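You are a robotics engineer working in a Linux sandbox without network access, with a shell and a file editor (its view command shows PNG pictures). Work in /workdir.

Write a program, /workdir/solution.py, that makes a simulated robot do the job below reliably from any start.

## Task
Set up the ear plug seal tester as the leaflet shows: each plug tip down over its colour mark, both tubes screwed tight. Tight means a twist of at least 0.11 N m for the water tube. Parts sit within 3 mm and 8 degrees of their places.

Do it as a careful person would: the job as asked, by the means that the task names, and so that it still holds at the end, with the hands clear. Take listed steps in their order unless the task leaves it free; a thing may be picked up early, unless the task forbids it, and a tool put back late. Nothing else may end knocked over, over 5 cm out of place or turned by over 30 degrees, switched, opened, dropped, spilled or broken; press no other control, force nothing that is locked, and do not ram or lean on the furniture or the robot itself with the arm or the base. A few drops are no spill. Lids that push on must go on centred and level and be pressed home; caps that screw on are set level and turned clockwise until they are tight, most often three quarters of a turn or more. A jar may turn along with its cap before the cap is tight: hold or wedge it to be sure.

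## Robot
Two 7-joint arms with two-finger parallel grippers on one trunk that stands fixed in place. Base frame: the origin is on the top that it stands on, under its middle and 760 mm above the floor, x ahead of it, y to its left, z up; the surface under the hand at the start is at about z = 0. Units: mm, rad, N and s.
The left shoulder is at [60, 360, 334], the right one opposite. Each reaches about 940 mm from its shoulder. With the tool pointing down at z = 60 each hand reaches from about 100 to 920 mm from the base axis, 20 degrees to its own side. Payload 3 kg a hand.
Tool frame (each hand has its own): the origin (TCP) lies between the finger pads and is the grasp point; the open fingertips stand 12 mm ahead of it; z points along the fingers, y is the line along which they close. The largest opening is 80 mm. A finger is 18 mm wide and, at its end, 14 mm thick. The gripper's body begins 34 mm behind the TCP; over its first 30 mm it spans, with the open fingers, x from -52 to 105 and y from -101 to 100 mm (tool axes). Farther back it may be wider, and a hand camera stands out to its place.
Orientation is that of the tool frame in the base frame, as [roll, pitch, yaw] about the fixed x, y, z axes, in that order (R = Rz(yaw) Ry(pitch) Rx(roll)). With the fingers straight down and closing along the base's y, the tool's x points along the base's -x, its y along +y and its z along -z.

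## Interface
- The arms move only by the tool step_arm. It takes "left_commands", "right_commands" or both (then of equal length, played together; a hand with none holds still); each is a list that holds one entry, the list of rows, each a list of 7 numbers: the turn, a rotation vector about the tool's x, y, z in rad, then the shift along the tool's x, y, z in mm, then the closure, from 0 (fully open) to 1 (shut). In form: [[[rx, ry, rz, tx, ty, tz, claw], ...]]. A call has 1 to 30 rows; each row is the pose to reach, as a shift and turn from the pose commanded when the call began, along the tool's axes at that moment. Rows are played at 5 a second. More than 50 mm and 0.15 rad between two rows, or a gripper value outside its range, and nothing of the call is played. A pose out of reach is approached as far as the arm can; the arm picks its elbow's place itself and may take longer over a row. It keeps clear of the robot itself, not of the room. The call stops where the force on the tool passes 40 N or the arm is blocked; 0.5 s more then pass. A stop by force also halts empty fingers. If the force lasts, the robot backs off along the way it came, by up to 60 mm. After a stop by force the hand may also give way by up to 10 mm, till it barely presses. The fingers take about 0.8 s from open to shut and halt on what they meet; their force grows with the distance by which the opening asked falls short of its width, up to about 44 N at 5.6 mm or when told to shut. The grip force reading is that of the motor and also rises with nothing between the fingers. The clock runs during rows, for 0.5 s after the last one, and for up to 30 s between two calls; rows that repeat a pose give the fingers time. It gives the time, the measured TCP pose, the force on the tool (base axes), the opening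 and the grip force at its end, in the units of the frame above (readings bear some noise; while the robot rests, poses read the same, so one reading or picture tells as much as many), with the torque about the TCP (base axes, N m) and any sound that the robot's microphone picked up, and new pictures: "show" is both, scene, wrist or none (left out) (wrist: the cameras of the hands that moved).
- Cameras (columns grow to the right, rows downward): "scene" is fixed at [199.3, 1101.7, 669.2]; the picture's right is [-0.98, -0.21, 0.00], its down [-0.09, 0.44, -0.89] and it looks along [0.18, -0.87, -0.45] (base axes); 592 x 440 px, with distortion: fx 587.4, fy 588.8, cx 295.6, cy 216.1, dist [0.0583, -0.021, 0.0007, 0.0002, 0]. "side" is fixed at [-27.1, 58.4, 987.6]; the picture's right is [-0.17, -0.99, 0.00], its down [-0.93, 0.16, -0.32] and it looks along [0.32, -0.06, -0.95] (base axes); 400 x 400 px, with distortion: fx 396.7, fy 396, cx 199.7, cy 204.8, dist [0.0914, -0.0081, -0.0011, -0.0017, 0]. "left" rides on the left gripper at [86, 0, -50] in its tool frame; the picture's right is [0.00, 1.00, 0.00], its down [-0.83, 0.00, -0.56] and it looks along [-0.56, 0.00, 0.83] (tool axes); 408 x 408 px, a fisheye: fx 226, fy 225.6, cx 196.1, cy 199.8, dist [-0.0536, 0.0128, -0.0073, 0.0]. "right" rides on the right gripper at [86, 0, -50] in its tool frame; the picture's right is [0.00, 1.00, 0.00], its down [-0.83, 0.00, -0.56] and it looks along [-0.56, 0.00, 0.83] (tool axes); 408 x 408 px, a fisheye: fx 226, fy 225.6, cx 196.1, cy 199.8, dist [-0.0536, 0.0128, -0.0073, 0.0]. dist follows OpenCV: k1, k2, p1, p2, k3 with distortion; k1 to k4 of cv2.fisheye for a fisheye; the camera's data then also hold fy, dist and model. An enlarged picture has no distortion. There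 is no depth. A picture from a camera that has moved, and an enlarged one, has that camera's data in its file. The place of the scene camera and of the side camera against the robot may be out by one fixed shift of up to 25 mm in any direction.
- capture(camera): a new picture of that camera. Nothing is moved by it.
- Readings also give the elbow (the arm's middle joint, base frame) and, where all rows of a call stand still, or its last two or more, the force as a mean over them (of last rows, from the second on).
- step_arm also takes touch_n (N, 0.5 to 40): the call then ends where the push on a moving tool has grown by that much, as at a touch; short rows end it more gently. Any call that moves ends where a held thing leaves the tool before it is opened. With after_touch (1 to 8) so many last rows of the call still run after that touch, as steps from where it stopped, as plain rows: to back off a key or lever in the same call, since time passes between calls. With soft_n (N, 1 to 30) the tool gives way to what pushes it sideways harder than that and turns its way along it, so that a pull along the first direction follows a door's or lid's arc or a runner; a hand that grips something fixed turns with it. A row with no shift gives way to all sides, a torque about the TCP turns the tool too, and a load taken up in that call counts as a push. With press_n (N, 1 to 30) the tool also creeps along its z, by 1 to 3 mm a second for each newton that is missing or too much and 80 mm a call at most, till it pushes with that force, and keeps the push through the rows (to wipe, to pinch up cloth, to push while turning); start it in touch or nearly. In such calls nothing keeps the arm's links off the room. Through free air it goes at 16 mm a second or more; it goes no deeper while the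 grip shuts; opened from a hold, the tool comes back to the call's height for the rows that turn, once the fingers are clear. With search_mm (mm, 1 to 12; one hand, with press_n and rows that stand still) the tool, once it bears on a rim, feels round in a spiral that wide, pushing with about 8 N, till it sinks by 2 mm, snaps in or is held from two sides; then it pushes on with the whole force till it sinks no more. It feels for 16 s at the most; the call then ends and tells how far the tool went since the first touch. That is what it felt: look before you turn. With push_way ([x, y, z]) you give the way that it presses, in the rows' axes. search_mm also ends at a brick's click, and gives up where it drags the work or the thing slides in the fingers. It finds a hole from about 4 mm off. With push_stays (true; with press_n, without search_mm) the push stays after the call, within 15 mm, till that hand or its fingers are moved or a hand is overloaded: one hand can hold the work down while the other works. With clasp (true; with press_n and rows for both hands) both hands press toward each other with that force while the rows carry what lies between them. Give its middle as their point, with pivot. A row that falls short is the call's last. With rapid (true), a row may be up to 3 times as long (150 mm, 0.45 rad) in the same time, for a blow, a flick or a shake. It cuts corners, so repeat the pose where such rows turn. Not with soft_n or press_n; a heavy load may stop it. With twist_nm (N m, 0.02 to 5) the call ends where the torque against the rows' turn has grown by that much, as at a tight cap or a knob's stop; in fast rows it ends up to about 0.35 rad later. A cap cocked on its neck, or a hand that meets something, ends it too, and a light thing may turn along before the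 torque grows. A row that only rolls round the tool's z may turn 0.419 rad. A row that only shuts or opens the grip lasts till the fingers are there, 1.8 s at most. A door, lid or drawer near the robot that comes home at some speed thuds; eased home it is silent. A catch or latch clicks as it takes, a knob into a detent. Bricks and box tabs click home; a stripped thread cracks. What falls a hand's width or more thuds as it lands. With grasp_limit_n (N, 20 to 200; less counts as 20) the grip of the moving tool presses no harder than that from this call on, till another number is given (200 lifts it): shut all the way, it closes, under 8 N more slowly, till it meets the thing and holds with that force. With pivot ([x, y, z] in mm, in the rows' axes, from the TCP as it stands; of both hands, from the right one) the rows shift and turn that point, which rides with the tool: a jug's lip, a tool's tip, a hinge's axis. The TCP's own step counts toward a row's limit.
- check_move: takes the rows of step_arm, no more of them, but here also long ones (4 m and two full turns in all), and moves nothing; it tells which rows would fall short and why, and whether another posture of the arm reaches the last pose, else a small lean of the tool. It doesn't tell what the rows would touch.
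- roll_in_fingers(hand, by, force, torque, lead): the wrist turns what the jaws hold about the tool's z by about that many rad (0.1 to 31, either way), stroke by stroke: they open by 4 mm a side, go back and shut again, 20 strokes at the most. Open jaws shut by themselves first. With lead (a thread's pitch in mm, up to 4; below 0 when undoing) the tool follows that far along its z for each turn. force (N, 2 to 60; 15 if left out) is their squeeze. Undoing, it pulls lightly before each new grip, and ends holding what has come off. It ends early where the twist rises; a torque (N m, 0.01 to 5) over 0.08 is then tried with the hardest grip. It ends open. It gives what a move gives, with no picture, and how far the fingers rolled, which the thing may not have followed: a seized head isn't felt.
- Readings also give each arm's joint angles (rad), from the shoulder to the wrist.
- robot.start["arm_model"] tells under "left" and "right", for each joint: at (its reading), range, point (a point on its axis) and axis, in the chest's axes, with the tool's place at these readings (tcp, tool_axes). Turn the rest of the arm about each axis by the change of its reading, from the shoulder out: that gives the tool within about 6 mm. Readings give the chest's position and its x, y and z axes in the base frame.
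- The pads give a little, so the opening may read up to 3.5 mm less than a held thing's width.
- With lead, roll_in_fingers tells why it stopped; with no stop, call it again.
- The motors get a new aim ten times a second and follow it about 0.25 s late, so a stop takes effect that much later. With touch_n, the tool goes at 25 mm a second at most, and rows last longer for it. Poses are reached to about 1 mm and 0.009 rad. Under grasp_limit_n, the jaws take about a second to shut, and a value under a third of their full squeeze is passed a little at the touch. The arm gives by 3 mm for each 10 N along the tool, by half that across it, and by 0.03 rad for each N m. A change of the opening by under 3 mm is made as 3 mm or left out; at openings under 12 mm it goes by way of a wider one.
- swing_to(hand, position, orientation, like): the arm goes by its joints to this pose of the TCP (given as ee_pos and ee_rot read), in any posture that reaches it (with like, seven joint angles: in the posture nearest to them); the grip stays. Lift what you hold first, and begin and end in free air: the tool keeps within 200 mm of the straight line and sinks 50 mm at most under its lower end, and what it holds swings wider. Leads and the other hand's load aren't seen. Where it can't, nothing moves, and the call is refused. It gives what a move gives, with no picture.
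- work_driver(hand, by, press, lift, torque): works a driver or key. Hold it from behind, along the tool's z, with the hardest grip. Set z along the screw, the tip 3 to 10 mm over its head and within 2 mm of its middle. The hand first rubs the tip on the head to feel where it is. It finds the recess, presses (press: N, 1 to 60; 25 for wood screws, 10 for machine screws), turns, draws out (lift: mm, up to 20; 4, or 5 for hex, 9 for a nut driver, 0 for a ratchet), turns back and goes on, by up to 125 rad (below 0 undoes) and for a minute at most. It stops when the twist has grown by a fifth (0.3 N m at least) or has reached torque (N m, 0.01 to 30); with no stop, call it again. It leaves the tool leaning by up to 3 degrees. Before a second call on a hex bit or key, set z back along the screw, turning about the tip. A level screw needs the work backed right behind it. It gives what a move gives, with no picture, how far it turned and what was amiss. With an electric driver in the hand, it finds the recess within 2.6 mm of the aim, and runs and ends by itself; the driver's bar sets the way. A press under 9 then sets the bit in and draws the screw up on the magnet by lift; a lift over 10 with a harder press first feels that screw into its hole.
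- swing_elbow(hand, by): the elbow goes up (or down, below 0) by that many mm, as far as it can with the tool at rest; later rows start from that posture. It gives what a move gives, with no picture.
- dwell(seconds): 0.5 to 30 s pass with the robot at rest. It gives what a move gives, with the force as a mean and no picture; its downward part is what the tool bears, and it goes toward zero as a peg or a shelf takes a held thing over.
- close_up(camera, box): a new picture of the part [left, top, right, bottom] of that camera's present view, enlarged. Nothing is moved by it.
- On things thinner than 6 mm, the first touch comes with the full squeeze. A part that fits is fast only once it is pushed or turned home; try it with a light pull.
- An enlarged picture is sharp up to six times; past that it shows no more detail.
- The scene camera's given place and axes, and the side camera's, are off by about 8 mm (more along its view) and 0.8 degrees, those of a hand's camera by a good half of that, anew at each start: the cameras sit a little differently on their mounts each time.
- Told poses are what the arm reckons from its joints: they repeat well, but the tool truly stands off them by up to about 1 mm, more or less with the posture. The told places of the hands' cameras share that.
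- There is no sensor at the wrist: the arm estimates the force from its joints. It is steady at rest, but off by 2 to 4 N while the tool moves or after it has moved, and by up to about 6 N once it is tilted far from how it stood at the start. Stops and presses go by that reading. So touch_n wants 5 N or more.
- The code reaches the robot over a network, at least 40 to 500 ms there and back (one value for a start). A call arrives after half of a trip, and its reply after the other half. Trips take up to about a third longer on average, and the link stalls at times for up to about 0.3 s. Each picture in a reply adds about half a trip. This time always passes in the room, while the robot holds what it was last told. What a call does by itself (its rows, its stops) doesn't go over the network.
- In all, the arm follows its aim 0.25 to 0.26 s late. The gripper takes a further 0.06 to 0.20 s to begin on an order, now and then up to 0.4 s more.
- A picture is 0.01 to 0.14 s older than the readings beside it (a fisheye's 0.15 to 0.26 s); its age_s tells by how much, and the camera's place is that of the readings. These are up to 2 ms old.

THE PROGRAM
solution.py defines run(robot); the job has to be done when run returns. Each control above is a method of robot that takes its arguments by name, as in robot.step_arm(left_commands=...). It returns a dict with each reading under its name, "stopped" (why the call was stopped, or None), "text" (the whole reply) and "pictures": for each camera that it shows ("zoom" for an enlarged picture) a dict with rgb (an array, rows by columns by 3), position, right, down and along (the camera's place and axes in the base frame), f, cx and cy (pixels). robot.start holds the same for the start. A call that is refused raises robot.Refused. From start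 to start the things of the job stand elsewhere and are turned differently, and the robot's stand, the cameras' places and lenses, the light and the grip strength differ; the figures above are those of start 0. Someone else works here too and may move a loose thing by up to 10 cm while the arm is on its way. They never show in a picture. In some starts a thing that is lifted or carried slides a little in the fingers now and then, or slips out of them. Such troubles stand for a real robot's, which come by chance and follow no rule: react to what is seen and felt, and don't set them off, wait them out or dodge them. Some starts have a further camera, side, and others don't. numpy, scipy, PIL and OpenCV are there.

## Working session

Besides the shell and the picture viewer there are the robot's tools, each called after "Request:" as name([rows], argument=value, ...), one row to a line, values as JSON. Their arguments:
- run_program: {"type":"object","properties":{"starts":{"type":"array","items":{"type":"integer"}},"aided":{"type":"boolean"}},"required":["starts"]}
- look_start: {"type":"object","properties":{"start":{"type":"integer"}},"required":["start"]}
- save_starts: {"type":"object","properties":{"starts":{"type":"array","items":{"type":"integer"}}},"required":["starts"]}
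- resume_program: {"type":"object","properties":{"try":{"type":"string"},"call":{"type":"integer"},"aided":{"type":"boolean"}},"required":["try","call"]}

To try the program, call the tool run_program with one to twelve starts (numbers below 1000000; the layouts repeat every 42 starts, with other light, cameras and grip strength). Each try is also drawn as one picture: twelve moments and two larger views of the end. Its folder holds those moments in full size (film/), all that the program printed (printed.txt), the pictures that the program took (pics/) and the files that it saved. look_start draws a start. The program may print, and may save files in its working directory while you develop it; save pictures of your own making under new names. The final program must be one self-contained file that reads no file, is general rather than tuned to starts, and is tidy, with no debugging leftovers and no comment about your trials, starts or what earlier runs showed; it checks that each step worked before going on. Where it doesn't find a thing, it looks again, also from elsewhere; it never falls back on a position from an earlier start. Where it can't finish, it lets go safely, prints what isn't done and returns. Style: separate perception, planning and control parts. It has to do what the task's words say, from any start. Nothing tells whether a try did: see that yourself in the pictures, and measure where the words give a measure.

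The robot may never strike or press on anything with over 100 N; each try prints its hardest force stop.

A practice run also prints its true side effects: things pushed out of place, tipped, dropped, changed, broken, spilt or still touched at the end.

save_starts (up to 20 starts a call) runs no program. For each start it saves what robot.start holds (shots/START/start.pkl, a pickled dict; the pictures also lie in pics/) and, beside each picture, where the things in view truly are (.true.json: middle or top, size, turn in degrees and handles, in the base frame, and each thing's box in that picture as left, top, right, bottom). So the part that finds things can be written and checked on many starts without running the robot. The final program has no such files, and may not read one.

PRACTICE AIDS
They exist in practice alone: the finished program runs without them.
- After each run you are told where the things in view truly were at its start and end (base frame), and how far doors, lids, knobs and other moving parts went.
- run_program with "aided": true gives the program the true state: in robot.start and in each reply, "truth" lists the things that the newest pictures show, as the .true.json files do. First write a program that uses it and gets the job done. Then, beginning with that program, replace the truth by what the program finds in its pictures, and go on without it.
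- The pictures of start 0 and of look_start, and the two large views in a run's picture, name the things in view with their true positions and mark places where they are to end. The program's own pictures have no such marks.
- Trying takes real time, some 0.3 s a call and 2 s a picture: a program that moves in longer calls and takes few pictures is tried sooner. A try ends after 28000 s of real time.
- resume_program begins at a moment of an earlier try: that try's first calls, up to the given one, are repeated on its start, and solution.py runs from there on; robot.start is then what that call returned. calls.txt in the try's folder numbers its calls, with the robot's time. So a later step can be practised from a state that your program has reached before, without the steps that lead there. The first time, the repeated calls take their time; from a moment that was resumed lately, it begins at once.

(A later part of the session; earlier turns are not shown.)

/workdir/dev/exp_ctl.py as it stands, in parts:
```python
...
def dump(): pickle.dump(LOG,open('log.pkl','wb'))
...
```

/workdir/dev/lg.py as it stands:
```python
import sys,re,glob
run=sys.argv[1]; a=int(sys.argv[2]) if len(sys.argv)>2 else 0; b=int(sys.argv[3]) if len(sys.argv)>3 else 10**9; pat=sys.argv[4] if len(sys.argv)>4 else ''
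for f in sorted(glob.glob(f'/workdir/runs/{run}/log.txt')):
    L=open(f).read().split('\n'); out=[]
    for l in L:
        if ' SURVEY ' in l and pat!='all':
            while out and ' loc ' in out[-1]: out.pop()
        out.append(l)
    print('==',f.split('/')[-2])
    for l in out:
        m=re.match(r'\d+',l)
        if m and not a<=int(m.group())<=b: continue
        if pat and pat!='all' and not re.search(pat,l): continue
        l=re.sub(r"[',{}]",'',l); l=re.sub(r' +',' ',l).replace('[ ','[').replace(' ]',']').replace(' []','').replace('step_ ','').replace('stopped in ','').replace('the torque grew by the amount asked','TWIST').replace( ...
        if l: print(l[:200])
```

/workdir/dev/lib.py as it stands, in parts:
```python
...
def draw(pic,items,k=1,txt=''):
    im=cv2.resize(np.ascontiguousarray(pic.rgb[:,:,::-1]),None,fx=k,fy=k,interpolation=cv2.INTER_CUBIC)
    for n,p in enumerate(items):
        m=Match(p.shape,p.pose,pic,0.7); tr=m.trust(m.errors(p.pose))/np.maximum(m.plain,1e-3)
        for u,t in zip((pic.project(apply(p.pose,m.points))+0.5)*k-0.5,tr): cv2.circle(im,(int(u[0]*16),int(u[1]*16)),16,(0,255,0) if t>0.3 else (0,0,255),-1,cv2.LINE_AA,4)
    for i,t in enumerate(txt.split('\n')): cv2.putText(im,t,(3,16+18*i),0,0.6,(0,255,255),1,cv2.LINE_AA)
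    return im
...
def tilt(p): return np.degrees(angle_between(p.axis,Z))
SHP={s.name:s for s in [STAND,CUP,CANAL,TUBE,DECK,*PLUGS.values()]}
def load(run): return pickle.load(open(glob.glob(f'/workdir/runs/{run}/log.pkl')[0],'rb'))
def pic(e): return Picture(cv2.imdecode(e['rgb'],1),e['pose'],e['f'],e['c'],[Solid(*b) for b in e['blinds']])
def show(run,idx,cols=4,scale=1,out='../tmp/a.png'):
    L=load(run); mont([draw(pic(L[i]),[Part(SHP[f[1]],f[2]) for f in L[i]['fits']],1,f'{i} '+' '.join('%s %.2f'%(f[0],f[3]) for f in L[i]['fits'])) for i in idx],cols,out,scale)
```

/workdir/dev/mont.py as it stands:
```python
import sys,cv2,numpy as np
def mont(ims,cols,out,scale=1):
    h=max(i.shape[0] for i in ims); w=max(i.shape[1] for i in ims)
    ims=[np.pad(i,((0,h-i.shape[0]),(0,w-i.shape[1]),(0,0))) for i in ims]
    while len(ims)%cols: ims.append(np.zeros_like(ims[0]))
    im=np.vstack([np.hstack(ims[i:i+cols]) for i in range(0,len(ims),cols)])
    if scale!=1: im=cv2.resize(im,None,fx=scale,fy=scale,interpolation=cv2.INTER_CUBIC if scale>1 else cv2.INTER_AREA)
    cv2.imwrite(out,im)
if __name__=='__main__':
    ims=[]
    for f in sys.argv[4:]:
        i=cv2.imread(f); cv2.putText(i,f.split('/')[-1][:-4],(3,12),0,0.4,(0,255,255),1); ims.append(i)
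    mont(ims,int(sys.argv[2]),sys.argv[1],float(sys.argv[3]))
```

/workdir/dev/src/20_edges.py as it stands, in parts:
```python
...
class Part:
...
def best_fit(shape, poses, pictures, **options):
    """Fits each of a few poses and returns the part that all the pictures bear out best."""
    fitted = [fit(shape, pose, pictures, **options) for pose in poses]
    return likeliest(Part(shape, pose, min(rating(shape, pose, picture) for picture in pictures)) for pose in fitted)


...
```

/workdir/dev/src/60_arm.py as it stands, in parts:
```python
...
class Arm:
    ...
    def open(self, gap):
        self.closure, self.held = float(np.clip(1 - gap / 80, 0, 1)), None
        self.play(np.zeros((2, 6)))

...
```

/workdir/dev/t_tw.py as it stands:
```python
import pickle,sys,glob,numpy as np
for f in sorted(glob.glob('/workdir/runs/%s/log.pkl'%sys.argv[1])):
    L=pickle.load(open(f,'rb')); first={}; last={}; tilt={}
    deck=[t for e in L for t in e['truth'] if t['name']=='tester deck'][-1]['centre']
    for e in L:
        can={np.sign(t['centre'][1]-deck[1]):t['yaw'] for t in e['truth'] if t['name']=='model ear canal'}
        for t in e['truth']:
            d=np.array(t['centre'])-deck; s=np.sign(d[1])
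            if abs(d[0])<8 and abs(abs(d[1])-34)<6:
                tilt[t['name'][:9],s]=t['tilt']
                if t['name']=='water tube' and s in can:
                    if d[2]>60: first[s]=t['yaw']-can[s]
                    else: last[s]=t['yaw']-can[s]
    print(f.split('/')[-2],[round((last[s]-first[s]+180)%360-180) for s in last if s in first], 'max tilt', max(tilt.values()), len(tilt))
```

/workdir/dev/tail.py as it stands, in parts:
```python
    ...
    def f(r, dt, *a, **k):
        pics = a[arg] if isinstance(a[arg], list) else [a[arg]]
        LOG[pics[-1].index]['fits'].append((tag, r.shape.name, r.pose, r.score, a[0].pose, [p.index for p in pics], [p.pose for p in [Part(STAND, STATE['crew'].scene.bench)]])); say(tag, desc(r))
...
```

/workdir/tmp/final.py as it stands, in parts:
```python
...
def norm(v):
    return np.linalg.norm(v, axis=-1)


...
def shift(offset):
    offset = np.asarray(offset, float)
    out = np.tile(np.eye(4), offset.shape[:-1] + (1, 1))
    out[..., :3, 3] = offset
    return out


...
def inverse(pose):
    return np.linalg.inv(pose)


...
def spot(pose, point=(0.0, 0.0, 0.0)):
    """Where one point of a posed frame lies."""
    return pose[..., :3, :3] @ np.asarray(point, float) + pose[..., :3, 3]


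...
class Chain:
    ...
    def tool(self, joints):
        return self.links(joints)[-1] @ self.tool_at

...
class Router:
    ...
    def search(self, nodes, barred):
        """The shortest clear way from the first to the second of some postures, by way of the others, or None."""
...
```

```bash
cd /workdir/dev && export OMP_NUM_THREADS=1 && for r in ../runs/029_start*; do echo -n "$(basename $r) "; grep ' tester ' $r/log.txt | sed 's/.*yaw //' | sed -n '1p;$p' | tr '\n' ' '; grep 'TWISTED\|seat water' $r/log.txt | awk '{if ($3=="seat") printf "| "; else printf "%s:%s ", $4,$5}'; echo; done; python t_tw.py '029*' | tr '\n' ';'
```

```text
029_start134 0.0 -0.5 20:0.14 20:0.16 20:0.35 20:0.41 | 20:0.18 20:0.20 | 
029_start140 -0.1 -0.6 20:-0.02 20:0.01 20:-0.02 20:0.00 20:-0.01 20:0.02 20:-0.01 20:-0.02 24:0.14 24:0.31 24:0.30 | 20:0.01 20:-0.01 20:0.00 20:0.04 20:-0.01 20:0.00 20:0.02 20:0.07 24:0.43 24:0.31 | 
029_start254806 -0.1 -0.1 
029_start388869 0.1 -0.5 20:0.14 20:0.12 20:0.14 20:0.13 20:0.11 20:0.40 20:0.41 | 20:0.15 20:0.20 20:0.12 20:0.37 20:0.47 | 
029_start44112 0.1 -0.6 20:0.00 20:0.00 20:-0.01 20:-0.01 20:-0.02 20:0.01 20:-0.02 20:-0.02 24:-0.01 24:0.00 24:-0.01 24:0.00 24:-0.02 24:0.00 24:-0.02 24:0.01 28:0.06 28:-0.01 28:-0.03 28:0.00 28:0.02 28:0.01 28:0.05 28:0.08 32:0.16 32:0.19 32:0.20 | 20:-0.01 20:-0.01 20:0.02 20:0.06 20:0.07 20:0.15 20:0.14 20:0.16 24:0.50 24:0.80 | 
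029_start565940 -0.3 -1.0 20:0.15 20:0.42 20:0.32 | 20:0.01 20:-0.01 20:0.00 20:0.00 20:0.01 20:-0.01 20:0.02 20:0.00 24:0.00 24:0.00 24:0.02 24:0.01 24:0.02 24:0.11 24:0.00 24:-0.01 28:0.00 28:-0.03 28:0.00 28:-0.03 28:-0.09 28:0.02 28:0.01 28:0.04 32:0.49 32:0.59 | 
029_start616399 0.0 -0.6 20:0.01 20:0.00 20:0.02 20:-0.01 20:0.02 20:-0.01 20:-0.02 20:0.00 24:-0.01 24:-0.02 24:0.00 24:0.02 24:0.01 24:-0.04 24:0.02 24:-0.04 28:0.15 28:0.43 28:0.35 | 20:0.17 20:0.22 20:0.15 20:0.22 20:0.43 | 
029_start75575 0.0 -0.4 20:0.14 20:0.14 20:0.49 20:0.45 | 20:-0.01 20:0.00 20:-0.03 20:-0.01 20:0.11 20:-0.01 20:-0.02 20:-0.01 24:-0.01 24:0.01 24:-0.01 24:0.01 24:-0.02 24:-0.02 24:-0.02 24:0.00 28:0.01 28:-0.01 28:-0.01 28:-0.01 28:0.02 28:-0.02 28:0.00 28:0.00 32:0.19 32:0.18 | 
029_start853947 0.1 -0.5 20:-0.01 20:0.02 20:0.00 20:-0.01 20:0.00 20:0.00 20:0.00 20:0.03 24:0.22 24:0.42 | 20:0.00 20:-0.01 20:-0.01 20:-0.02 20:-0.01 20:0.00 20:-0.01 20:0.06 24:0.01 24:0.00 24:0.00 24:0.00 24:0.00 24:0.01 24:0.02 24:-0.02 28:-0.01 28:0.01 28:-0.01 28:0.01 28:-0.01 28:0.00 28:-0.01 28:0.00 32:0.16 32:0.14 32:0.18 32:0.34 | 
029_start854618 -0.1 -0.5 20:0.08 20:0.11 20:0.13 20:0.16 20:0.19 20:0.20 | | | | | | | | | | | | | | | | | | | | | | | | | | | | | | | 
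029_start134 [0, 3] max tilt 0 8;029_start140 [-1, -1] max tilt 0 8;029_start254806 [] max tilt 2 5;029_start388869 [0, 0] max tilt 0 8;029_start44112 [-4, 1] max tilt 0 8;029_start565940 [0, -1] max tilt 0 8;029_start616399 [-1, -3] max tilt 0 8;029_start75575 [-1, 2] max tilt 0 8;029_start853947 [-1, -1] max tilt 0 8;029_start854618 [0] max tilt 0 7;
```

```bash
cd /workdir/dev && export OMP_NUM_THREADS=1 && python lg.py 029_start254806 0 9999 | grep -n -m1 "SETBACK" ; python lg.py 029_start254806 0 9999 | grep -B9 -A22 -m1 "SETBACK" | cut -c1-150; python lg.py 029_start854618 0 9999 | grep -B14 -A22 -m1 "SETBACK" | cut -c1-200
```

```text
6:63 69 SETBACK swing_to was refused: it found no way there; nothing moved
== 029_start254806
15 18 cal left (yellow black) [247.2 49.9 9.]
28 35 cal right (yellow black) [246.9 49.8 9.]
60 54 SURVEY 9/9 cpu 13
60 54 PLAN left cup final lean -0 [0. 0. 34.] open 54 cost 2.1/3.3 cpu 3
63 69 SETBACK swing_to was refused: it found no way there; nothing moved
64 69 CHECK every row is in reach
66 73 CHECK every row is in reach
69 78 loc cup [160.8 73.2 28.6] t0 r0.65 | err [0.8 -0.8 -0.4] t0 #35
71 82 loc cup [160.8 73.2 28.7] t0 r0.62 | err [0.8 -0.8 -0.3] t0 #36
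71 82 PLAN left cup final lean -0 [0. 0. 34.] open 54 cost 0.9/2.0 cpu 0
75 88 l grip: 30 [161.6 73.5 42.7] [0.0 -0.8 -0.1] [0.1 0.16 -0.1] 34.4 q7 0.15
83 104 tester stand [247.7 50.1 47.] t0 r0.69 | err [3.7 0.1 -0.] t0 #37 yaw -0.1
84 104 held cup [248.4 83.9 118.] t0 r0.46 | err [1.4 -0.1 -0.] t0 #38
87 109 tester stand [247.8 49.9 47.] t0 r0.66 | err [3.8 -0.1 0.] t0 #39 yaw -0.1
88 109 held cup [248.3 83.4 52.1] t0 r0.54 | err [1.3 -0.6 -0.9] t0 #40
90 113 l touch_n: 6 [247.4 83.2 51.8] [-0.8 -0.1 0.5] [0.03 0.06 0.09] 34.4 q7 0.67 [row 6: TOUCH]
91 115 l press_n: 6 [247.5 83.1 51.7] [-1.5 0.9 5.8] [0.04 0.09 0.09] 34.4 q7 0.67
95 119 tester stand [247.8 49.9 47.] t0 r0.66 | err [3.8 -0.1 -0.] t0 #41 yaw -0.1
96 119 seat cup [248.2 83.2 37.4] t0 r0.72 | err [1.2 0.2 -0.6] t0 #42
97 119 CHECK every row is in reach
98 119 CHECK every row is in reach
99 119 CHECK right hand would fall short: row 1 (row 1: the arm would meet the other arm; short by 486.0 mm and 0.192 rad; no clear posture reaches th
100 119 CHECK right hand would fall short: row 1 (row 1: the arm would meet the other arm; short by 485.0 mm and 0.14 rad; no clear posture reaches th
101 119 CHECK right hand would fall short: row 1 (row 1: the arm would meet the other arm; short by 479.0 mm and 0.192 rad; no clear posture reaches t
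101 119 PLAN right cup [212.3 214.9 9.] lean -14 [0. 0. 34.] open 54 cost 0.6/3.7 cpu 11
112 147 loc cup [245. 354. 28.7] t0 r0.57 | err [-1. -0. -0.3] t0 #43
114 150 loc cup [245.1 354.1 28.8] t0 r0.50 | err [-0.9 0.1 -0.2] t0 #44
399 652 CHECK s body; short by 6.0 mm and 0.035 rad; no clear posture reaches the last pose from here; it does with the tool turned by [-0.209 -0.122 0.087] rad about the base axes)
400 652 CHECK every row is in reach
401 652 CHECK body; short by 280.0 mm and 0.716 rad; no clear posture reaches the last pose from here; it does with the tool turned by [-0.209 -0.105 0.122] rad about the base axes)
402 652 CHECK body; short by 279.0 mm and 0.716 rad; no clear posture reaches the last pose from here; it does with the tool turned by [-0.209 -0.105 0.122] rad about the base axes)
403 652 CHECK body; short by 282.0 mm and 0.716 rad; no clear posture reaches the last pose from here; it does with the tool turned by [-0.209 -0.105 0.122] rad about the base axes)
403 652 PLAN left tube [251.2 -175. 28.6] lean -92 [-15.7 0. 36.4] open 80 cost 3.0/16.2 cpu 18
408 680 loc tube [77.9 -244.6 18.1] t92 r0.51 | err [0.9 0.4 0.1] t92 y82 #104
410 684 loc tube [77.7 -244.7 18.] t92 r0.44 | err [0.7 0.3 -0.] t92 y82 #105
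411 684 CHECK every row is in reach
412 684 CHECK ots body; short by 27.0 mm and 2.443 rad; no clear posture reaches the last pose from here; it does with the tool turned by [-0.262 0.035 0.0] rad about the base axes)
413 684 CHECK bots body; short by 8.0 mm and 0.0 rad; no clear posture reaches the last pose from here; it does with the tool turned by [-0.209 -0.14 0.087] rad about the base axes)
414 684 CHECK every row is in reach
414 684 PLAN left tube [251.2 -175. 28.6] lean -92 [-15.7 0. 36.4] open 80 cost 1.6/14.9 cpu 8
417 698 l touch_n: 7 [79.5 -235.4 34.7] [0.1 0.6 1.3] [-0.09 -0.04 -0.14] 79.5 q7 1.28 ["left hand out of reach approached as far as the arm can: row 7 (row 7: the arm would meet the robots body; s"]
417 698 SETBACK the arm fell short
422 707 tester deck [246.5 -0.4 77.] t0 r0.58 | err [-0.5 -0.4 -0.] t0 #106 yaw -0.5
423 707 seat tube [247.1 33.6 114.] t0 r0.46 | err [0.1 -0.4 0.] t0 y27 #107
426 710 tester deck [247.2 -0.5 77.] t0 r0.67 | err [0.2 -0.5 0.] t0 #108 yaw -0.5
427 710 seat tube [242.7 -35.4 125.4] t10 r0.04 | err [-4.3 -69.4 11.4] t0 y27 #109
451 722 SURVEY 1/1 cpu 2
452 722 CHECK s body; short by 79.0 mm and 0.175 rad; no clear posture reaches the last pose from here; it does with the tool turned by [-0.209 -0.122 0.087] rad about the base axes)
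453 722 CHECK bots body; short by 7.0 mm and 0.017 rad; no clear posture reaches the last pose from here; it does with the tool turned by [-0.262 0.035 0.0] rad about the base axes)
454 722 CHECK s body; short by 72.0 mm and 0.157 rad; no clear posture reaches the last pose from here; it does with the tool turned by [-0.209 -0.122 0.087] rad about the base axes)
455 722 CHECK robots body; short by 4.0 mm and 0.0 rad; no clear posture reaches the last pose from here; it does with the tool turned by [-0.262 0.035 0.0] rad about the base axes)
456 722 CHECK body; short by 180.0 mm and 0.367 rad; no clear posture reaches the last pose from here; it does with the tool turned by [-0.209 -0.122 0.087] rad about the base axes)
457 722 CHECK s body; short by 29.0 mm and 0.122 rad; no clear posture reaches the last pose from here; it does with the tool turned by [-0.209 -0.105 0.122] rad about the base axes)
458 722 CHECK s body; short by 26.0 mm and 0.105 rad; no clear posture reaches the last pose from here; it does with the tool turned by [-0.209 -0.105 0.122] rad about the base axes)
459 722 CHECK s body; short by 31.0 mm and 0.122 rad; no clear posture reaches the last pose from here; it does with the tool turned by [-0.209 -0.105 0.122] rad about the base axes)
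460 722 CHECK s body; short by 23.0 mm and 0.087 rad; no clear posture reaches the last pose from here; it does with the tool turned by [-0.209 -0.105 0.122] rad about the base axes)
461 722 CHECK s body; short by 29.0 mm and 0.122 rad; no clear posture reaches the last pose from here; it does with the tool turned by [-0.209 -0.105 0.122] rad about the base axes)
461 722 SETBACK no tube was found within reach
464 749 tester deck [246.9 -0.1 76.9] t0 r0.57 | err [-0.1 -0.1 -0.1] t0 #129 yaw -0.5
465 749 seat tube [247.6 33.9 113.9] t0 r0.48 | err [0.6 -0.1 -0.1] t0 y27 #130
468 752 tester deck [246.9 -0.8 77.] t0 r0.67 | err [-0.1 -0.8 -0.] t0 #131 yaw -0.5
469 752 seat tube [244.2 -40.4 118.7] t10 r0.03 | err [-2.8 -74.4 4.7] t0 y27 #132
481 756 SURVEY 1/1 cpu 2
482 756 CHECK bots body; short by 7.0 mm and 0.017 rad; no clear posture reaches the last pose from here; it does with the tool turned by [-0.262 0.035 0.0] rad about the base axes)Traceback (most recent call last):
  File "/workdir/dev/lg.py", line 15, in <module>
    if l: print(l[:200])
          ~~~~~^^^^^^^^^
BrokenPipeError: [Errno 32] Broken pipe
Traceback (most recent call last):
  File "/workdir/dev/lg.py", line 15, in <module>
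    if l: print(l[:200])
          ~~~~~^^^^^^^^^
BrokenPipeError: [Errno 32] Broken pipe
Traceback (most recent call last):
  File "/workdir/dev/lg.py", line 15, in <module>
    if l: print(l[:200])
          ~~~~~^^^^^^^^^
BrokenPipeError: [Errno 32] Broken pipe
```

```bash
cd /workdir/dev && export OMP_NUM_THREADS=1 && python lg.py 029_start254806 0 9999 > ../tmp/l.txt; grep -B12 -A9 -m1 "sit right" ../tmp/l.txt | cut -c1-130; grep 'seat yellow' ../tmp/l.txt | cut -c1-110 | sed -n 3,8p; echo; grep -h ' seat .* plug' ../runs/02[2349]*/log.txt | python -c "
import sys,re
for c in ('yellow','black'):
    pass
R={'yellow':[],'black':[]}
for l in sys.stdin:
    m=re.search(r'seat (\w+) plug.* r([\d.]+) \| err \[(.*?)\]',l)
    if m and max(abs(float(x)) for x in m.group(3).split())<8: R[m.group(1)].append(float(m.group(2)))
for c in R: print(c,sorted(R[c]))"
```

```text
259 360 PLAN left yellow plug final lean -0 [0. 0. 31.5] open 24 cost 0.0/3.0 cpu 1
263 367 l grip: 30 [224.6 -120.1 40.3] [-3.1 0.1 2.2] [0.0 0.1 0.14] 4.0 q7 -0.81
271 381 tester deck [247.3 49.3 76.8] t0 r0.58 | err [0.3 -0.7 -0.2] t0 #80 yaw -0.0
272 381 held yellow plug [243.3 79.2 138.7] t17 r0.52 | err [-4.7 -3.8 -7.3] t0 #81
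275 385 tester deck [247.3 49.6 76.8] t0 r0.55 | err [0.3 -0.4 -0.2] t0 #82 yaw 0.1
276 385 held yellow plug [247.2 83.7 121.8] t0 r0.53 | err [-2.8 -2.3 -9.2] t17 #83
278 389 l touch_n: 6 [245.1 83.3 127.6] [-1.1 -0.2 -0.1] [-0.04 0.06 -0.15] 4.4 q7 -0.57 [row 9: TOUCH]
279 391 l press_n: 8 [244.1 82.5 127.0] [-1.2 -0.7 8.1] [0.11 0.03 -0.07] 4.4 q7 -0.56
281 394 l press_n: 14 [244.2 81.2 124.8] [-3.7 -1.7 12.3] [0.02 -0.05 -0.07] 4.4 q7 -0.55
283 398 l press_n: 22 [241.7 79.7 118.1] [-9.9 -7.8 17.1] [-0.05 -0.07 0.0] 4.4 q7 -0.54
287 403 tester deck [247.3 49.7 76.8] t0 r0.53 | err [0.3 -0.3 -0.2] t0 #84 yaw -0.0
288 403 seat yellow plug [248.9 84. 99.] t5 r0.35 | err [8.9 1. -4.] t59 #85
288 403 SETBACK the yellow plug does not sit right
295 415 tester deck [246.5 50. 76.9] t0 r0.62 | err [-0.5 0. -0.1] t0 #86 yaw -0.1
296 415 seat canal [246.9 16.2 81.7] t0 r0.74 | err [-0.1 0.2 -0.3] t0 #87
299 418 tester deck [246.6 50.2 77.] t0 r0.62 | err [-0.4 0.2 -0.] t0 #88 yaw -0.1
300 418 seat yellow plug [243. 84.2 100.8] t11 r0.43 | err [3. 1.2 -2.2] t59 #89
407 487 SURVEY 4/4 cpu 10
407 487 PLAN right yellow plug [246.7 84.2 84.5] lean 26 [10.5 0. 31.5] open 24 cost 2.3/15.5 cpu 3
412 498 loc yellow plug [201.5 96.7 29.3] t47 r0.33 | err [-38.5 13.7 -73.7] t59 #169
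412 498 SETBACK the yellow plug is no longer where it was
416 505 tester deck [246.3 50. 77.] t0 r0.57 | err [-0.7 -0. -0.] t0 #170 yaw -0.1
421 508 seat yellow plug [242.9 83.7 100.5] t12 r0.40 | err [2.9 0.7 -2.5] t59 #173
534 582 seat yellow plug [246.4 83.5 100.8] t5 r0.28 | err [6.4 0.5 -2.2] t59 #254
647 653 seat yellow plug [245.6 85.8 94.1] t9 r0.27 | err [5.6 2.8 -8.9] t59 #335
768 742 seat yellow plug [242.9 84.3 100.7] t12 r0.41 | err [2.9 1.3 -2.3] t59 #419
885 819 seat yellow plug [246.4 83.8 100.9] t6 r0.26 | err [6.4 0.8 -2.1] t59 #504
1000 892 seat yellow plug [244.9 86.1 96.] t10 r0.24 | err [4.9 3.1 -7.] t59 #587

yellow [0.24, 0.24, 0.26, 0.28, 0.34, 0.38, 0.4, 0.41, 0.41, 0.42, 0.42, 0.43, 0.45, 0.58, 0.59, 0.6, 0.6, 0.61, 0.61, 0.62, 0.62, 0.62, 0.62, 0.62, 0.63, 0.63, 0.63, 0.63, 0.63, 0.64, 0.64, 0.65, 0.65, 0.65, 0.65, 0.65, 0.66, 0.66, 0.67, 0.67, 0.67, 0.68, 0.68, 0.69, 0.69, 0.7, 0.7, 0.71, 0.71, 0.72, 0.72, 0.73, 0.73, 0.73, 0.74, 0.75, 0.75, 0.76, 0.77, 0.77, 0.8]
black [0.55, 0.59, 0.61, 0.61, 0.62, 0.63, 0.63, 0.64, 0.65, 0.65, 0.66, 0.66, 0.66, 0.66, 0.67, 0.67, 0.67, 0.67, 0.68, 0.68, 0.68, 0.68, 0.68, 0.69, 0.69, 0.69, 0.69, 0.69, 0.69, 0.7, 0.7, 0.7, 0.7, 0.7, 0.71, 0.72, 0.72, 0.72, 0.72, 0.72, 0.73, 0.74, 0.74, 0.76, 0.77, 0.79]
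```

```bash
cd /workdir/dev && export OMP_NUM_THREADS=1 && grep -B22 -m1 "271 381" ../tmp/l.txt | grep -v CHECK| cut -c1-130 | tail -8; grep 'seat yellow\|PLAN.*yellow\|loc yellow' ../tmp/l.txt | cut -c1-110 | tail -14; python -c "
from lib import *
show('029_start254806',[79,81,83,85,89,173],3,0.8)"
```

```text
252 350 tester deck [247.2 49. 76.8] t0 r0.61 | err [0.2 -1. -0.2] t0 #76 yaw -0.1
253 350 seat canal [246.9 14.7 81.8] t0 r0.73 | err [-0.1 -1.3 -0.2] t0 #77
253 350 PLAN left yellow plug final lean -0 [0. 0. 33.] open 24 cost 1.0/4.2 cpu 3
257 357 loc yellow plug [225.4 -120.1 23.9] t0 r0.76 | err [0.4 -1.1 -0.1] t0 #78
259 360 loc yellow plug [225.3 -120.4 23.2] t0 r0.74 | err [0.3 -1.4 -0.8] t0 #79
259 360 PLAN left yellow plug final lean -0 [0. 0. 31.5] open 24 cost 0.0/3.0 cpu 1
263 367 l grip: 30 [224.6 -120.1 40.3] [-3.1 0.1 2.2] [0.0 0.1 0.14] 4.0 q7 -0.81
271 381 tester deck [247.3 49.3 76.8] t0 r0.58 | err [0.3 -0.7 -0.2] t0 #80 yaw -0.0
1357 1157 seat yellow plug [243.4 85.7 97.8] t9 r0.24 | err [3.4 2.7 -5.2] t59 #837
1471 1231 seat yellow plug [244.2 84. 97.8] t12 r0.38 | err [4.2 1. -5.2] t59 #919
1579 1297 PLAN left yellow plug [246.4 84.1 84.5] lean -26 [-10.5 0. 31.5] open 24 cost 3.6/16.8 cpu 9
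1584 1315 loc yellow plug [212.4 84.7 25.7] t62 r0.30 | err [-27.6 1.7 -77.3] t59 #1000
1593 1328 seat yellow plug [242.9 84.1 100.7] t12 r0.42 | err [2.9 1.1 -2.3] t59 #1004
1709 1401 seat yellow plug [241.7 84.3 102.7] t12 r0.42 | err [1.7 1.3 -0.3] t59 #1087
1826 1476 seat yellow plug [243. 84.2 100.8] t11 r0.41 | err [3. 1.2 -2.2] t59 #1171
1932 1544 PLAN left yellow plug [246.7 84.1 84.5] lean 60 [4. 0. 31.5] open 24 cost 4.5/9.4 cpu 4
1937 1553 loc yellow plug [194.4 44.3 25.2] t23 r0.00 | err [-45.6 -38.7 -77.8] t59 #1250
1946 1564 seat yellow plug [241.5 84. 102.7] t12 r0.45 | err [1.5 1. -0.3] t59 #1254
1973 1576 PLAN right yellow plug final lean -0 [0. 0. 31.5] open 24 cost 0.3/1.1 cpu 2
1977 1586 loc yellow plug [239.2 83.3 104.4] t59 r0.75 | err [-0.8 0.3 1.4] t59 #1277
1979 1589 loc yellow plug [240.5 83.6 102.7] t59 r0.70 | err [0.5 0.6 -0.3] t59 #1278
1979 1589 PLAN right yellow plug [246.4 84.1 84.5] lean 44 [4. 0. 31.5] open 24 cost -0.6/4.0 cpu 7
```

View /workdir/tmp/a.png

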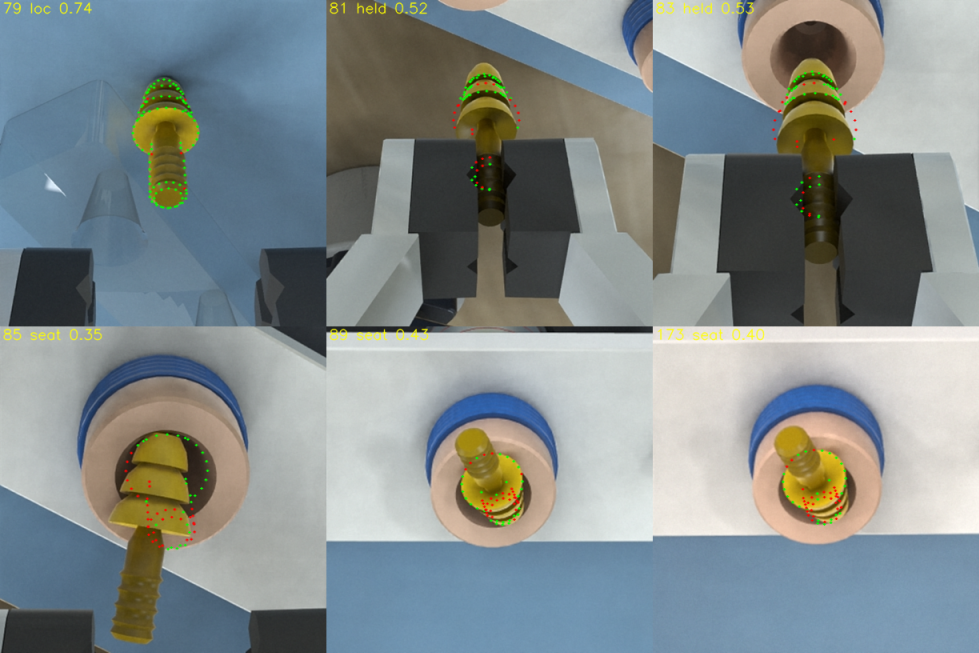

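```bash
cd /workdir/dev && export OMP_NUM_THREADS=1 && cat > t_h.py <<'E'
from lib import *
L=load('029_start254806')
e=L[81]; p=pic(e); f=e['fits'][0]; part=Part(SHP[f[1]],f[4]); tool=e['tool']
T=[t for t in e['truth'] if t['name']=='test ear plug']; print([(t['centre'],t['tilt']) for t in T])
print('expected',part.middle,tilt(part),'in tool',spot(inverse(tool),part.middle), 'true in tool', spot(inverse(tool),T[0]['centre']))
options = dict(doubt=np.array([0.02, 0.3, 0.05, 1.2, 0.6, 4]), axes=tool)
ims=[]
for d in [(0,0,0),(1,0,0),(-1,0,0),(0,0,1.5),(0,0,-1.5),(0,0,3),(0,0,-3)]:
    s=best_fit(part.shape,[shift(tool[:3,:3]@d)@part.pose],[p],**options); print(d,'%.2f'%s.score,spot(inverse(tool),s.middle),'%.0f'%tilt(s)); ims.append(draw(p,[s],1,str(d)))
mont([draw(p,[part])]+ims,4,'../tmp/a.png',0.7)
E
python t_h.py; grep -h ' held .* plug' ../runs/02[2349]*/log.txt | python -c "
import sys,re
n=0
for l in sys.stdin:
    m=re.search(r'held (\w+) plug.* t(\d+) r([\d.]+) \| err \[(.*?)\] t(\d+)',l)
    if not m: continue
    n+=1
    if max(abs(float(x)) for x in m.group(4).split())>2.5 or float(m.group(3))<0.53 or abs(int(m.group(2))-int(m.group(5)))>5: print(l[:110].strip())
print(n)"
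```

```text
[([248.0, 83.0, 146.0], 0), ([222.0, -213.0, 24.0], 0)]
expected [247.84  82.1  146.09] 0.5775636358053118 in tool [ 0.17  0.86 17.11] true in tool [ 0.76  0.16 17.2 ]
(0, 0, 0) 0.46 [-0.72  1.1  17.95] 1
(1, 0, 0) 0.44 [-0.03  1.13 17.36] 0
(-1, 0, 0) 0.50 [-1.17  1.13 17.42] 5
(0, 0, 1.5) 0.46 [-0.33  1.6  17.78] 1
(0, 0, -1.5) 0.45 [-0.03  0.8  15.68] 2
(0, 0, 3) 0.39 [-0.43  1.59 19.63] 6
(0, 0, -3) 0.48 [-0.04  1.03 13.66] 1
257 381 held yellow plug [298.4  33.2 150.2] t5 r0.42 | err [ 1.4 -0.8 -1.8] t3 #85
261 385 held yellow plug [299.   34.8 126.5] t0 r0.44 | err [ 2.  -1.2 -1.5] t2 #87
287 426 held yellow plug [297.6  33.6 121.6] t0 r0.51 | err [-0.4 -0.4 -0.4] t1 #93
313 469 held black plug [296.7 -35.2 147.1] t1 r0.49 | err [ 0.7 -0.2 -0.9] t1 #99
344 554 held yellow plug [296.7  34.2 147.2] t0 r0.48 | err [-0.3  0.2  0.2] t0 #160
348 560 held yellow plug [296.1  33.2 121.2] t0 r0.48 | err [-0.9 -0.8  0.2] t1 #162
372 607 held black plug [297.9 -32.8 146.7] t0 r0.51 | err [-0.1  1.2 -0.3] t0 #168
376 612 held black plug [297.6 -33.1 121.7] t0 r0.48 | err [-0.4  1.9 -0.3] t0 #170
305 436 held yellow plug [295.4  33.  147.3] t0 r0.51 | err [-0.6  0.  -0.7] t0 #87
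334 476 held black plug [297.4 -33.7 146.7] t0 r0.51 | err [ 0.4 -0.7 -0.3] t0 #95
338 480 held black plug [297.5 -33.7 121.2] t0 r0.51 | err [0.5 0.3 0.2] t0 #97
371 524 held yellow plug [296.6  83.5 146. ] t0 r0.50 | err [ 0.6 -0.5 -0. ] t0 #123
375 528 held yellow plug [296.2  83.7 120.9] t6 r0.57 | err [-0.8 -1.3 -1.1] t0 #125
405 571 held black plug [298.3  16.  121.8] t0 r0.51 | err [ 0.3 -1.  -0.2] t1 #133
314 521 held yellow plug [297.4  85.  147.3] t0 r0.51 | err [0.4 0.  0.3] t0 #89
343 566 held black plug [296.1  17.1 146.3] t0 r0.50 | err [ 0.1  0.1 -0.7] t0 #97
396 613 held yellow plug [296.4  33.9 147.7] t0 r0.43 | err [-0.6 -1.1 -0.3] t1 #96
400 617 held yellow plug [297.8  33.2 121.6] t0 r0.44 | err [-0.2 -0.8 -0.4] t0 #98
424 653 held black plug [298.3 -33.7 147.1] t0 r0.46 | err [ 0.3 -0.7  0.1] t0 #104
428 656 held black plug [298.5 -34.3 122.9] t0 r0.48 | err [ 0.5 -1.3 -0.1] t1 #106
348 689 held yellow plug [296.9  35.  146.9] t0 r0.49 | err [-0.1  0.  -0.1] t0 #87
352 694 held yellow plug [297.7  34.5 122.4] t0 r0.49 | err [-0.3 -0.5 -0.6] t0 #89
378 746 held black plug [297.3 -32.9 150.6] t0 r0.43 | err [ 0.3  0.1 -0.4] t0 #95
382 752 held black plug [297.7 -34.6 126.3] t0 r0.50 | err [ 0.7  0.4 -0.7] t0 #97
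403 790 held black plug [297.9 -33.4 147.1] t0 r0.50 | err [ 0.9 -0.4  0.1] t1 #101
407 796 held black plug [297.7 -34.9 122.1] t0 r0.51 | err [0.7 0.1 0.1] t1 #103
293 535 held yellow plug [297.5  33.6 151.1] t0 r0.51 | err [-0.5  0.6  0.1] t1 #85
297 540 held yellow plug [297.3  34.3 126.6] t0 r0.46 | err [ 0.3  0.3 -0.4] t1 #87
323 584 held yellow plug [298.8  32.6 120.6] t6 r0.47 | err [ 2.8 -3.4 -1.4] t0 #93
338 461 held black plug [297.6 -33.9 146.7] t0 r0.52 | err [-0.4  0.1 -0.3] t0 #123
342 465 held black plug [297.  -34.9 121.9] t0 r0.52 | err [-0.   0.1 -0.1] t0 #125
334 593 held black plug [247.4  16.  121.9] t0 r0.52 | err [ 0.4 -0.  -0.1] t0 #97
476 737 held yellow plug [298.1  33.6 146.3] t0 r0.52 | err [ 0.1 -0.4 -0.7] t0 #247
480 743 held yellow plug [297.6  35.  121.8] t0 r0.48 | err [ 0.6 -0.  -0.2] t0 #249
504 788 held black plug [298.3 -35.  146.8] t0 r0.51 | err [ 0.3  0.  -0.2] t0 #255
229 414 held yellow plug [298.4  34.6 122. ] t0 r0.51 | err [ 0.4 -0.4 -0. ] t0 #80
349 474 held yellow plug [296.9  34.1 122.1] t0 r0.52 | err [-0.1  0.1 -0.9] t0 #154
377 518 held black plug [298.8 -33.9 121.8] t0 r0.51 | err [ 0.8  0.1 -0.2] t0 #162
382 493 held black plug [248.3 -33.5 146.3] t0 r0.52 | err [0.3 0.5 0.3] t0 #161
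355 519 held yellow plug [296.3  34.6 147.5] t0 r0.50 | err [-0.7 -0.4  0.5] t0 #120
359 523 held yellow plug [296.2  33.8 122.2] t0 r0.49 | err [-0.8 -0.2  0.2] t1 #122
227 369 held yellow plug [298.1  34.3 147. ] t0 r0.49 | err [0.1 0.3 0. ] t1 #79
231 374 held yellow plug [298.   35.  122.8] t0 r0.49 | err [ 0.   0.  -0.2] t0 #81
256 420 held black plug [297.5 -32.1 146.3] t0 r0.45 | err [-0.5 -0.1 -0.7] t0 #87
260 425 held black plug [297.5 -32.7 122.2] t0 r0.47 | err [-0.5  0.3 -0.8] t0 #89
246 381 held yellow plug [297.   32.9 146.5] t0 r0.51 | err [ 0.  -0.1 -0.5] t1 #81
250 385 held yellow plug [297.4  34.5 123. ] t0 r0.49 | err [ 0.4 -0.5  1. ] t0 #83
274 424 held black plug [297.6 -34.  146.8] t0 r0.52 | err [-0.4 -1.  -0.2] t0 #89
274 418 held yellow plug [297.1  34.4 122. ] t0 r0.50 | err [ 0.1  0.4 -0. ] t1 #88
298 456 held black plug [296.1 -34.2 147. ] t0 r0.52 | err [-0.9 -0.2  0. ] t0 #94
264 468 held yellow plug [298.5  33.9 122.7] t0 r0.46 | err [ 1.5 -0.1 -0.3] t0 #89
314 572 held black plug [299.8 -39.7 155.7] t6 r0.54 | err [ 1.8 -0.7 12.7] t4 #97
284 468 held yellow plug [298.1  33.4 146.4] t0 r0.44 | err [ 0.1 -0.6 -0.6] t0 #86
288 473 held yellow plug [297.6  34.7 122.6] t0 r0.47 | err [-0.4 -0.3 -0.4] t0 #88
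313 512 held black plug [298.3 -34.4 147.4] t0 r0.46 | err [-0.7 -0.4  0.4] t0 #94
317 516 held black plug [297.2 -33.9 122.1] t0 r0.44 | err [ 0.2 -0.9 -0.9] t0 #96
411 675 held black plug [247.2  15.6 150.4] t0 r0.51 | err [ 0.2 -1.4  0.4] t1 #132
415 680 held black plug [247.1  15.5 126.8] t0 r0.51 | err [ 0.1 -1.5 -0.2] t0 #134
307 405 held yellow plug [297.3  34.  147.7] t0 r0.48 | err [0.3 0.  0.7] t0 #128
311 409 held yellow plug [297.7  36.7 121.2] t7 r0.54 | err [-0.3  1.7 -0.8] t0 #130
341 457 held black plug [297.3 -34.  146.6] t0 r0.49 | err [ 0.3  0.  -0.4] t0 #136
346 467 held yellow plug [297.5  34.2 147.1] t0 r0.48 | err [-0.5  0.2  0.1] t0 #128
350 471 held yellow plug [297.   35.2 122.6] t0 r0.47 | err [0.  1.2 0.6] t0 #130
377 514 held black plug [297.7 -32.1 147.5] t1 r0.51 | err [-0.3  0.9  0.5] t1 #136
416 668 held yellow plug [296.3  33.5 146.8] t0 r0.48 | err [ 0.3 -0.5 -0.2] t0 #170
420 673 held yellow plug [297.9  33.9 122.2] t0 r0.51 | err [-0.1 -0.1  0.2] t0 #172
301 533 held yellow plug [297.7  33.1 146.5] t1 r0.51 | err [-0.3  0.1 -0.5] t1 #89
305 538 held yellow plug [297.2  34.6 121.7] t0 r0.48 | err [ 0.2  0.6 -0.3] t0 #91
293 395 held yellow plug [247.5  83.7 147.3] t1 r0.52 | err [ 0.5 -0.3  0.3] t0 #86
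297 399 held yellow plug [247.9  84.2 122.1] t0 r0.52 | err [0.9 0.2 0.1] t0 #88
324 441 held black plug [247.6  15.5 146.4] t1 r0.46 | err [-0.4 -0.5  0.4] t0 #94
328 444 held black plug [247.2  15.9 121.7] t0 r0.47 | err [ 0.2 -0.1 -0.3] t0 #96
239 359 held yellow plug [296.8  32.5 146.5] t0 r0.45 | err [-0.2 -0.5 -0.5] t0 #79
243 364 held yellow plug [298.4  33.5 121.6] t0 r0.51 | err [ 0.4 -0.5 -0.4] t0 #81
267 403 held black plug [297.5 -35.4 147.5] t0 r0.50 | err [-0.5 -1.4  0.5] t0 #87
322 504 held yellow plug [298.5  33.2 146.3] t0 r0.46 | err [ 1.5 -0.8 -0.7] t0 #116
326 509 held yellow plug [298.4  34.4 122. ] t0 r0.45 | err [ 2.4 -0.6  0. ] t0 #118
380 605 held black plug [298.3 -33.2 149.6] t3 r0.46 | err [ 1.3 -1.2 -1.4] t3 #145
384 609 held black plug [298.2 -33.3 125.9] t0 r0.50 | err [ 1.2 -1.3 -1.1] t0 #147
343 631 held yellow plug [297.1  34.5 147.5] t0 r0.51 | err [0.1 0.5 0.5] t0 #127
347 637 held yellow plug [295.4  35.  121.7] t0 r0.51 | err [-0.6  1.  -0.3] t0 #129
300 424 held yellow plug [295.7  32.7 147.2] t0 r0.51 | err [-0.3 -0.3  0.2] t0 #87
304 427 held yellow plug [296.6  34.  122.6] t0 r0.52 | err [-0.4  0.  -0.4] t0 #89
280 426 held yellow plug [297.   34.5 122. ] t0 r0.49 | err [ 0.  -0.5  0. ] t0 #89
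272 381 held yellow plug [243.3  79.2 138.7] t17 r0.52 | err [-4.7 -3.8 -7.3] t0 #81
276 385 held yellow plug [247.2  83.7 121.8] t0 r0.53 | err [-2.8 -2.3 -9.2] t17 #83
1988 1608 held yellow plug [245.5  83.3 154.1] t0 r0.50 | err [-0.5 -0.7  2.1] t2 #1280
1992 1612 held yellow plug [246.1  83.8 127.7] t0 r0.59 | err [-0.9 -1.2  3.7] t2 #1282
397 568 held yellow plug [295.7  33.  150. ] t0 r0.50 | err [0.7 1.  0. ] t0 #129
401 571 held yellow plug [297.5  33.3 126.6] t0 r0.48 | err [0.5 0.3 0.6] t0 #131
451 644 held black plug [298.6 -34.2 146.5] t1 r0.44 | err [-0.4 -0.2 -0.5] t0 #143
455 648 held black plug [295.9 -33.2 122.3] t0 r0.50 | err [-0.1  0.8  0.3] t1 #145
229 408 held yellow plug [298.   34.5 122.8] t0 r0.51 | err [ 1.  -0.5 -0.2] t0 #79
286 457 held yellow plug [298.4  33.6 147.6] t0 r0.51 | err [-0.6 -0.4 -0.4] t0 #87
290 462 held yellow plug [297.5  34.2 123.3] t0 r0.52 | err [-0.5 -0.8 -0.7] t0 #89
223 315 held yellow plug [297.2  34.5 147. ] t0 r0.51 | err [-0.8  0.5 -0. ] t0 #78
227 320 held yellow plug [295.8  35.  121.9] t0 r0.49 | err [-0.2  0.  -0.1] t0 #80
255 362 held black plug [296.9 -32.5 122. ] t0 r0.51 | err [-1.1  0.5  0. ] t0 #88
227 368 held yellow plug [296.8  34.5 147.1] t0 r0.51 | err [-0.2  0.5  0.1] t0 #80
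231 373 held yellow plug [297.5  35.  122.7] t0 r0.51 | err [-0.5 -0.  -0.3] t0 #82
286 489 held yellow plug [296.   34.1 151.7] t0 r0.51 | err [ 1.   0.1 -0.3] t1 #83
290 494 held yellow plug [297.2  33.6 126.9] t0 r0.52 | err [ 1.2 -0.4 -0.1] t1 #85
279 438 held yellow plug [247.1  34.5 147. ] t0 r0.46 | err [ 0.1 -0.5  0. ] t0 #83
283 442 held yellow plug [247.2  34.4 121.6] t0 r0.47 | err [ 0.2  0.4 -0.4] t0 #85
307 480 held black plug [247.2 -33.7 148.6] t0 r0.50 | err [-0.8  0.3 -0.4] t0 #91
311 485 held black plug [247.8 -34.7 122.1] t0 r0.50 | err [-0.2  0.3 -0.9] t0 #93
211
```

View /workdir/tmp/a.png

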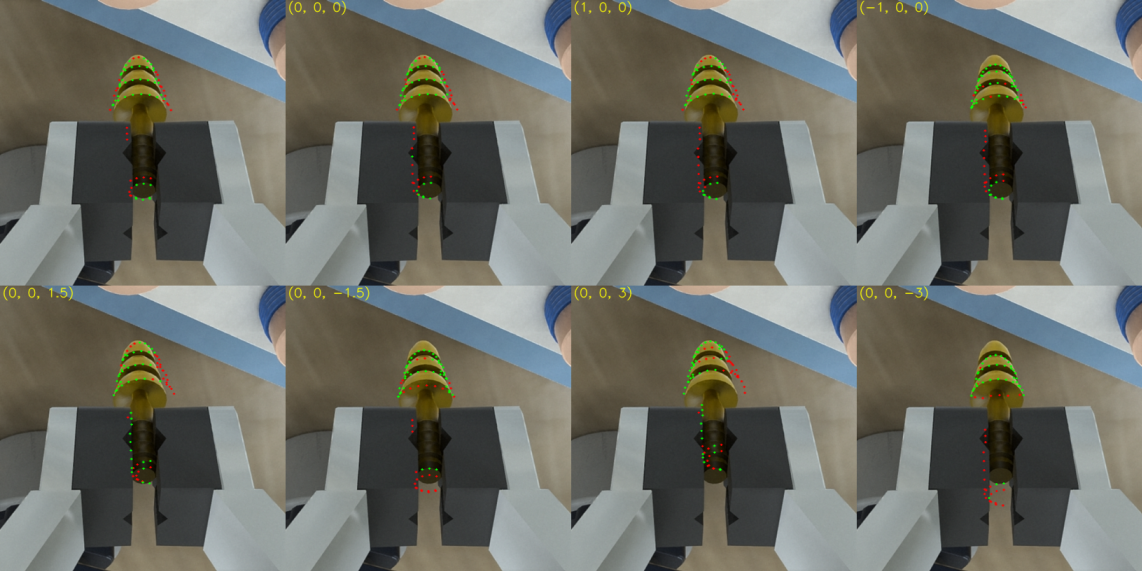

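```bash
cd /workdir/dev && export OMP_NUM_THREADS=1 && cat > mkheld.py <<'E'
from lib import *
TN = {'drip cup': 'drip cup', 'ear canal': 'model ear canal', 'yellow plug': 'test ear plug', 'black plug': 'test ear plug', 'deck': 'tester deck', 'water tube': 'water tube'}
D=[]
for f in sorted(glob.glob('/workdir/runs/0[12]*/log.pkl')):
    if int(f.split('/')[-2][:3])<19: continue
    L=pickle.load(open(f,'rb')); prev=-9
    for i,e in enumerate(L):
        for ft in e['fits']:
            if ft[0]=='held' and e['truth']:
                ex=Part(SHP[ft[1]],ft[4]); T=[t for t in e['truth'] if t['name']==TN[ft[1]]]
                if not T: continue
                t=min(T,key=lambda t:norm(ex.middle-t['centre']))
                D.append(dict(run=f.split('/')[-2],i=i,e={k:e[k] for k in ('rgb','pose','f','c','blinds','tool')},name=ft[1],exp=ft[4],got=ft[2],score=ft[3],c=np.array(t['centre']),tilt=t['tilt'],first=i-prev>2)); prev=i
pickle.dump(D,open('../tmp/held.pkl','wb'))
for n in TN:
    d=[x for x in D if x['name']==n]; S=SHP[n]
    s=np.array([[norm(x['c']-Part(S,x['exp']).middle),abs(x['tilt']-tilt(Part(S,x['exp']))),norm(x['c']-Part(S,x['got']).middle),abs(x['tilt']-tilt(Part(S,x['got'])))] for x in d])
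    print(n,len(d),'true moves:',[tuple(np.round(r[:2]).astype(int).tolist()) for r in s if r[0]>3.5 or r[1]>5],'| fit errs:',[tuple(np.round(r[2:]).astype(int).tolist()) for r in s if r[2]>3.5 or r[3]>5])
E
python mkheld.py
```

```text
drip cup 320 true moves: [(1, 179), (2, 180), (13, 0), (1, 16), (2, 16), (2, 16), (5, 4), (12, 1)] | fit errs: [(2, 179), (2, 180), (2, 16), (1, 16), (2, 16), (2, 16)]
ear canal 257 true moves: [(4, 0), (4, 2)] | fit errs: [(4, 1)]
yellow plug 118 true moves: [(10, 17)] | fit errs: [(2, 6), (5, 6), (2, 7), (9, 17), (10, 17), (4, 2)]
black plug 115 true moves: [(10, 4)] | fit errs: [(13, 2)]
deck 107 true moves: [] | fit errs: []
water tube 232 true moves: [(11, 0)] | fit errs: []
```

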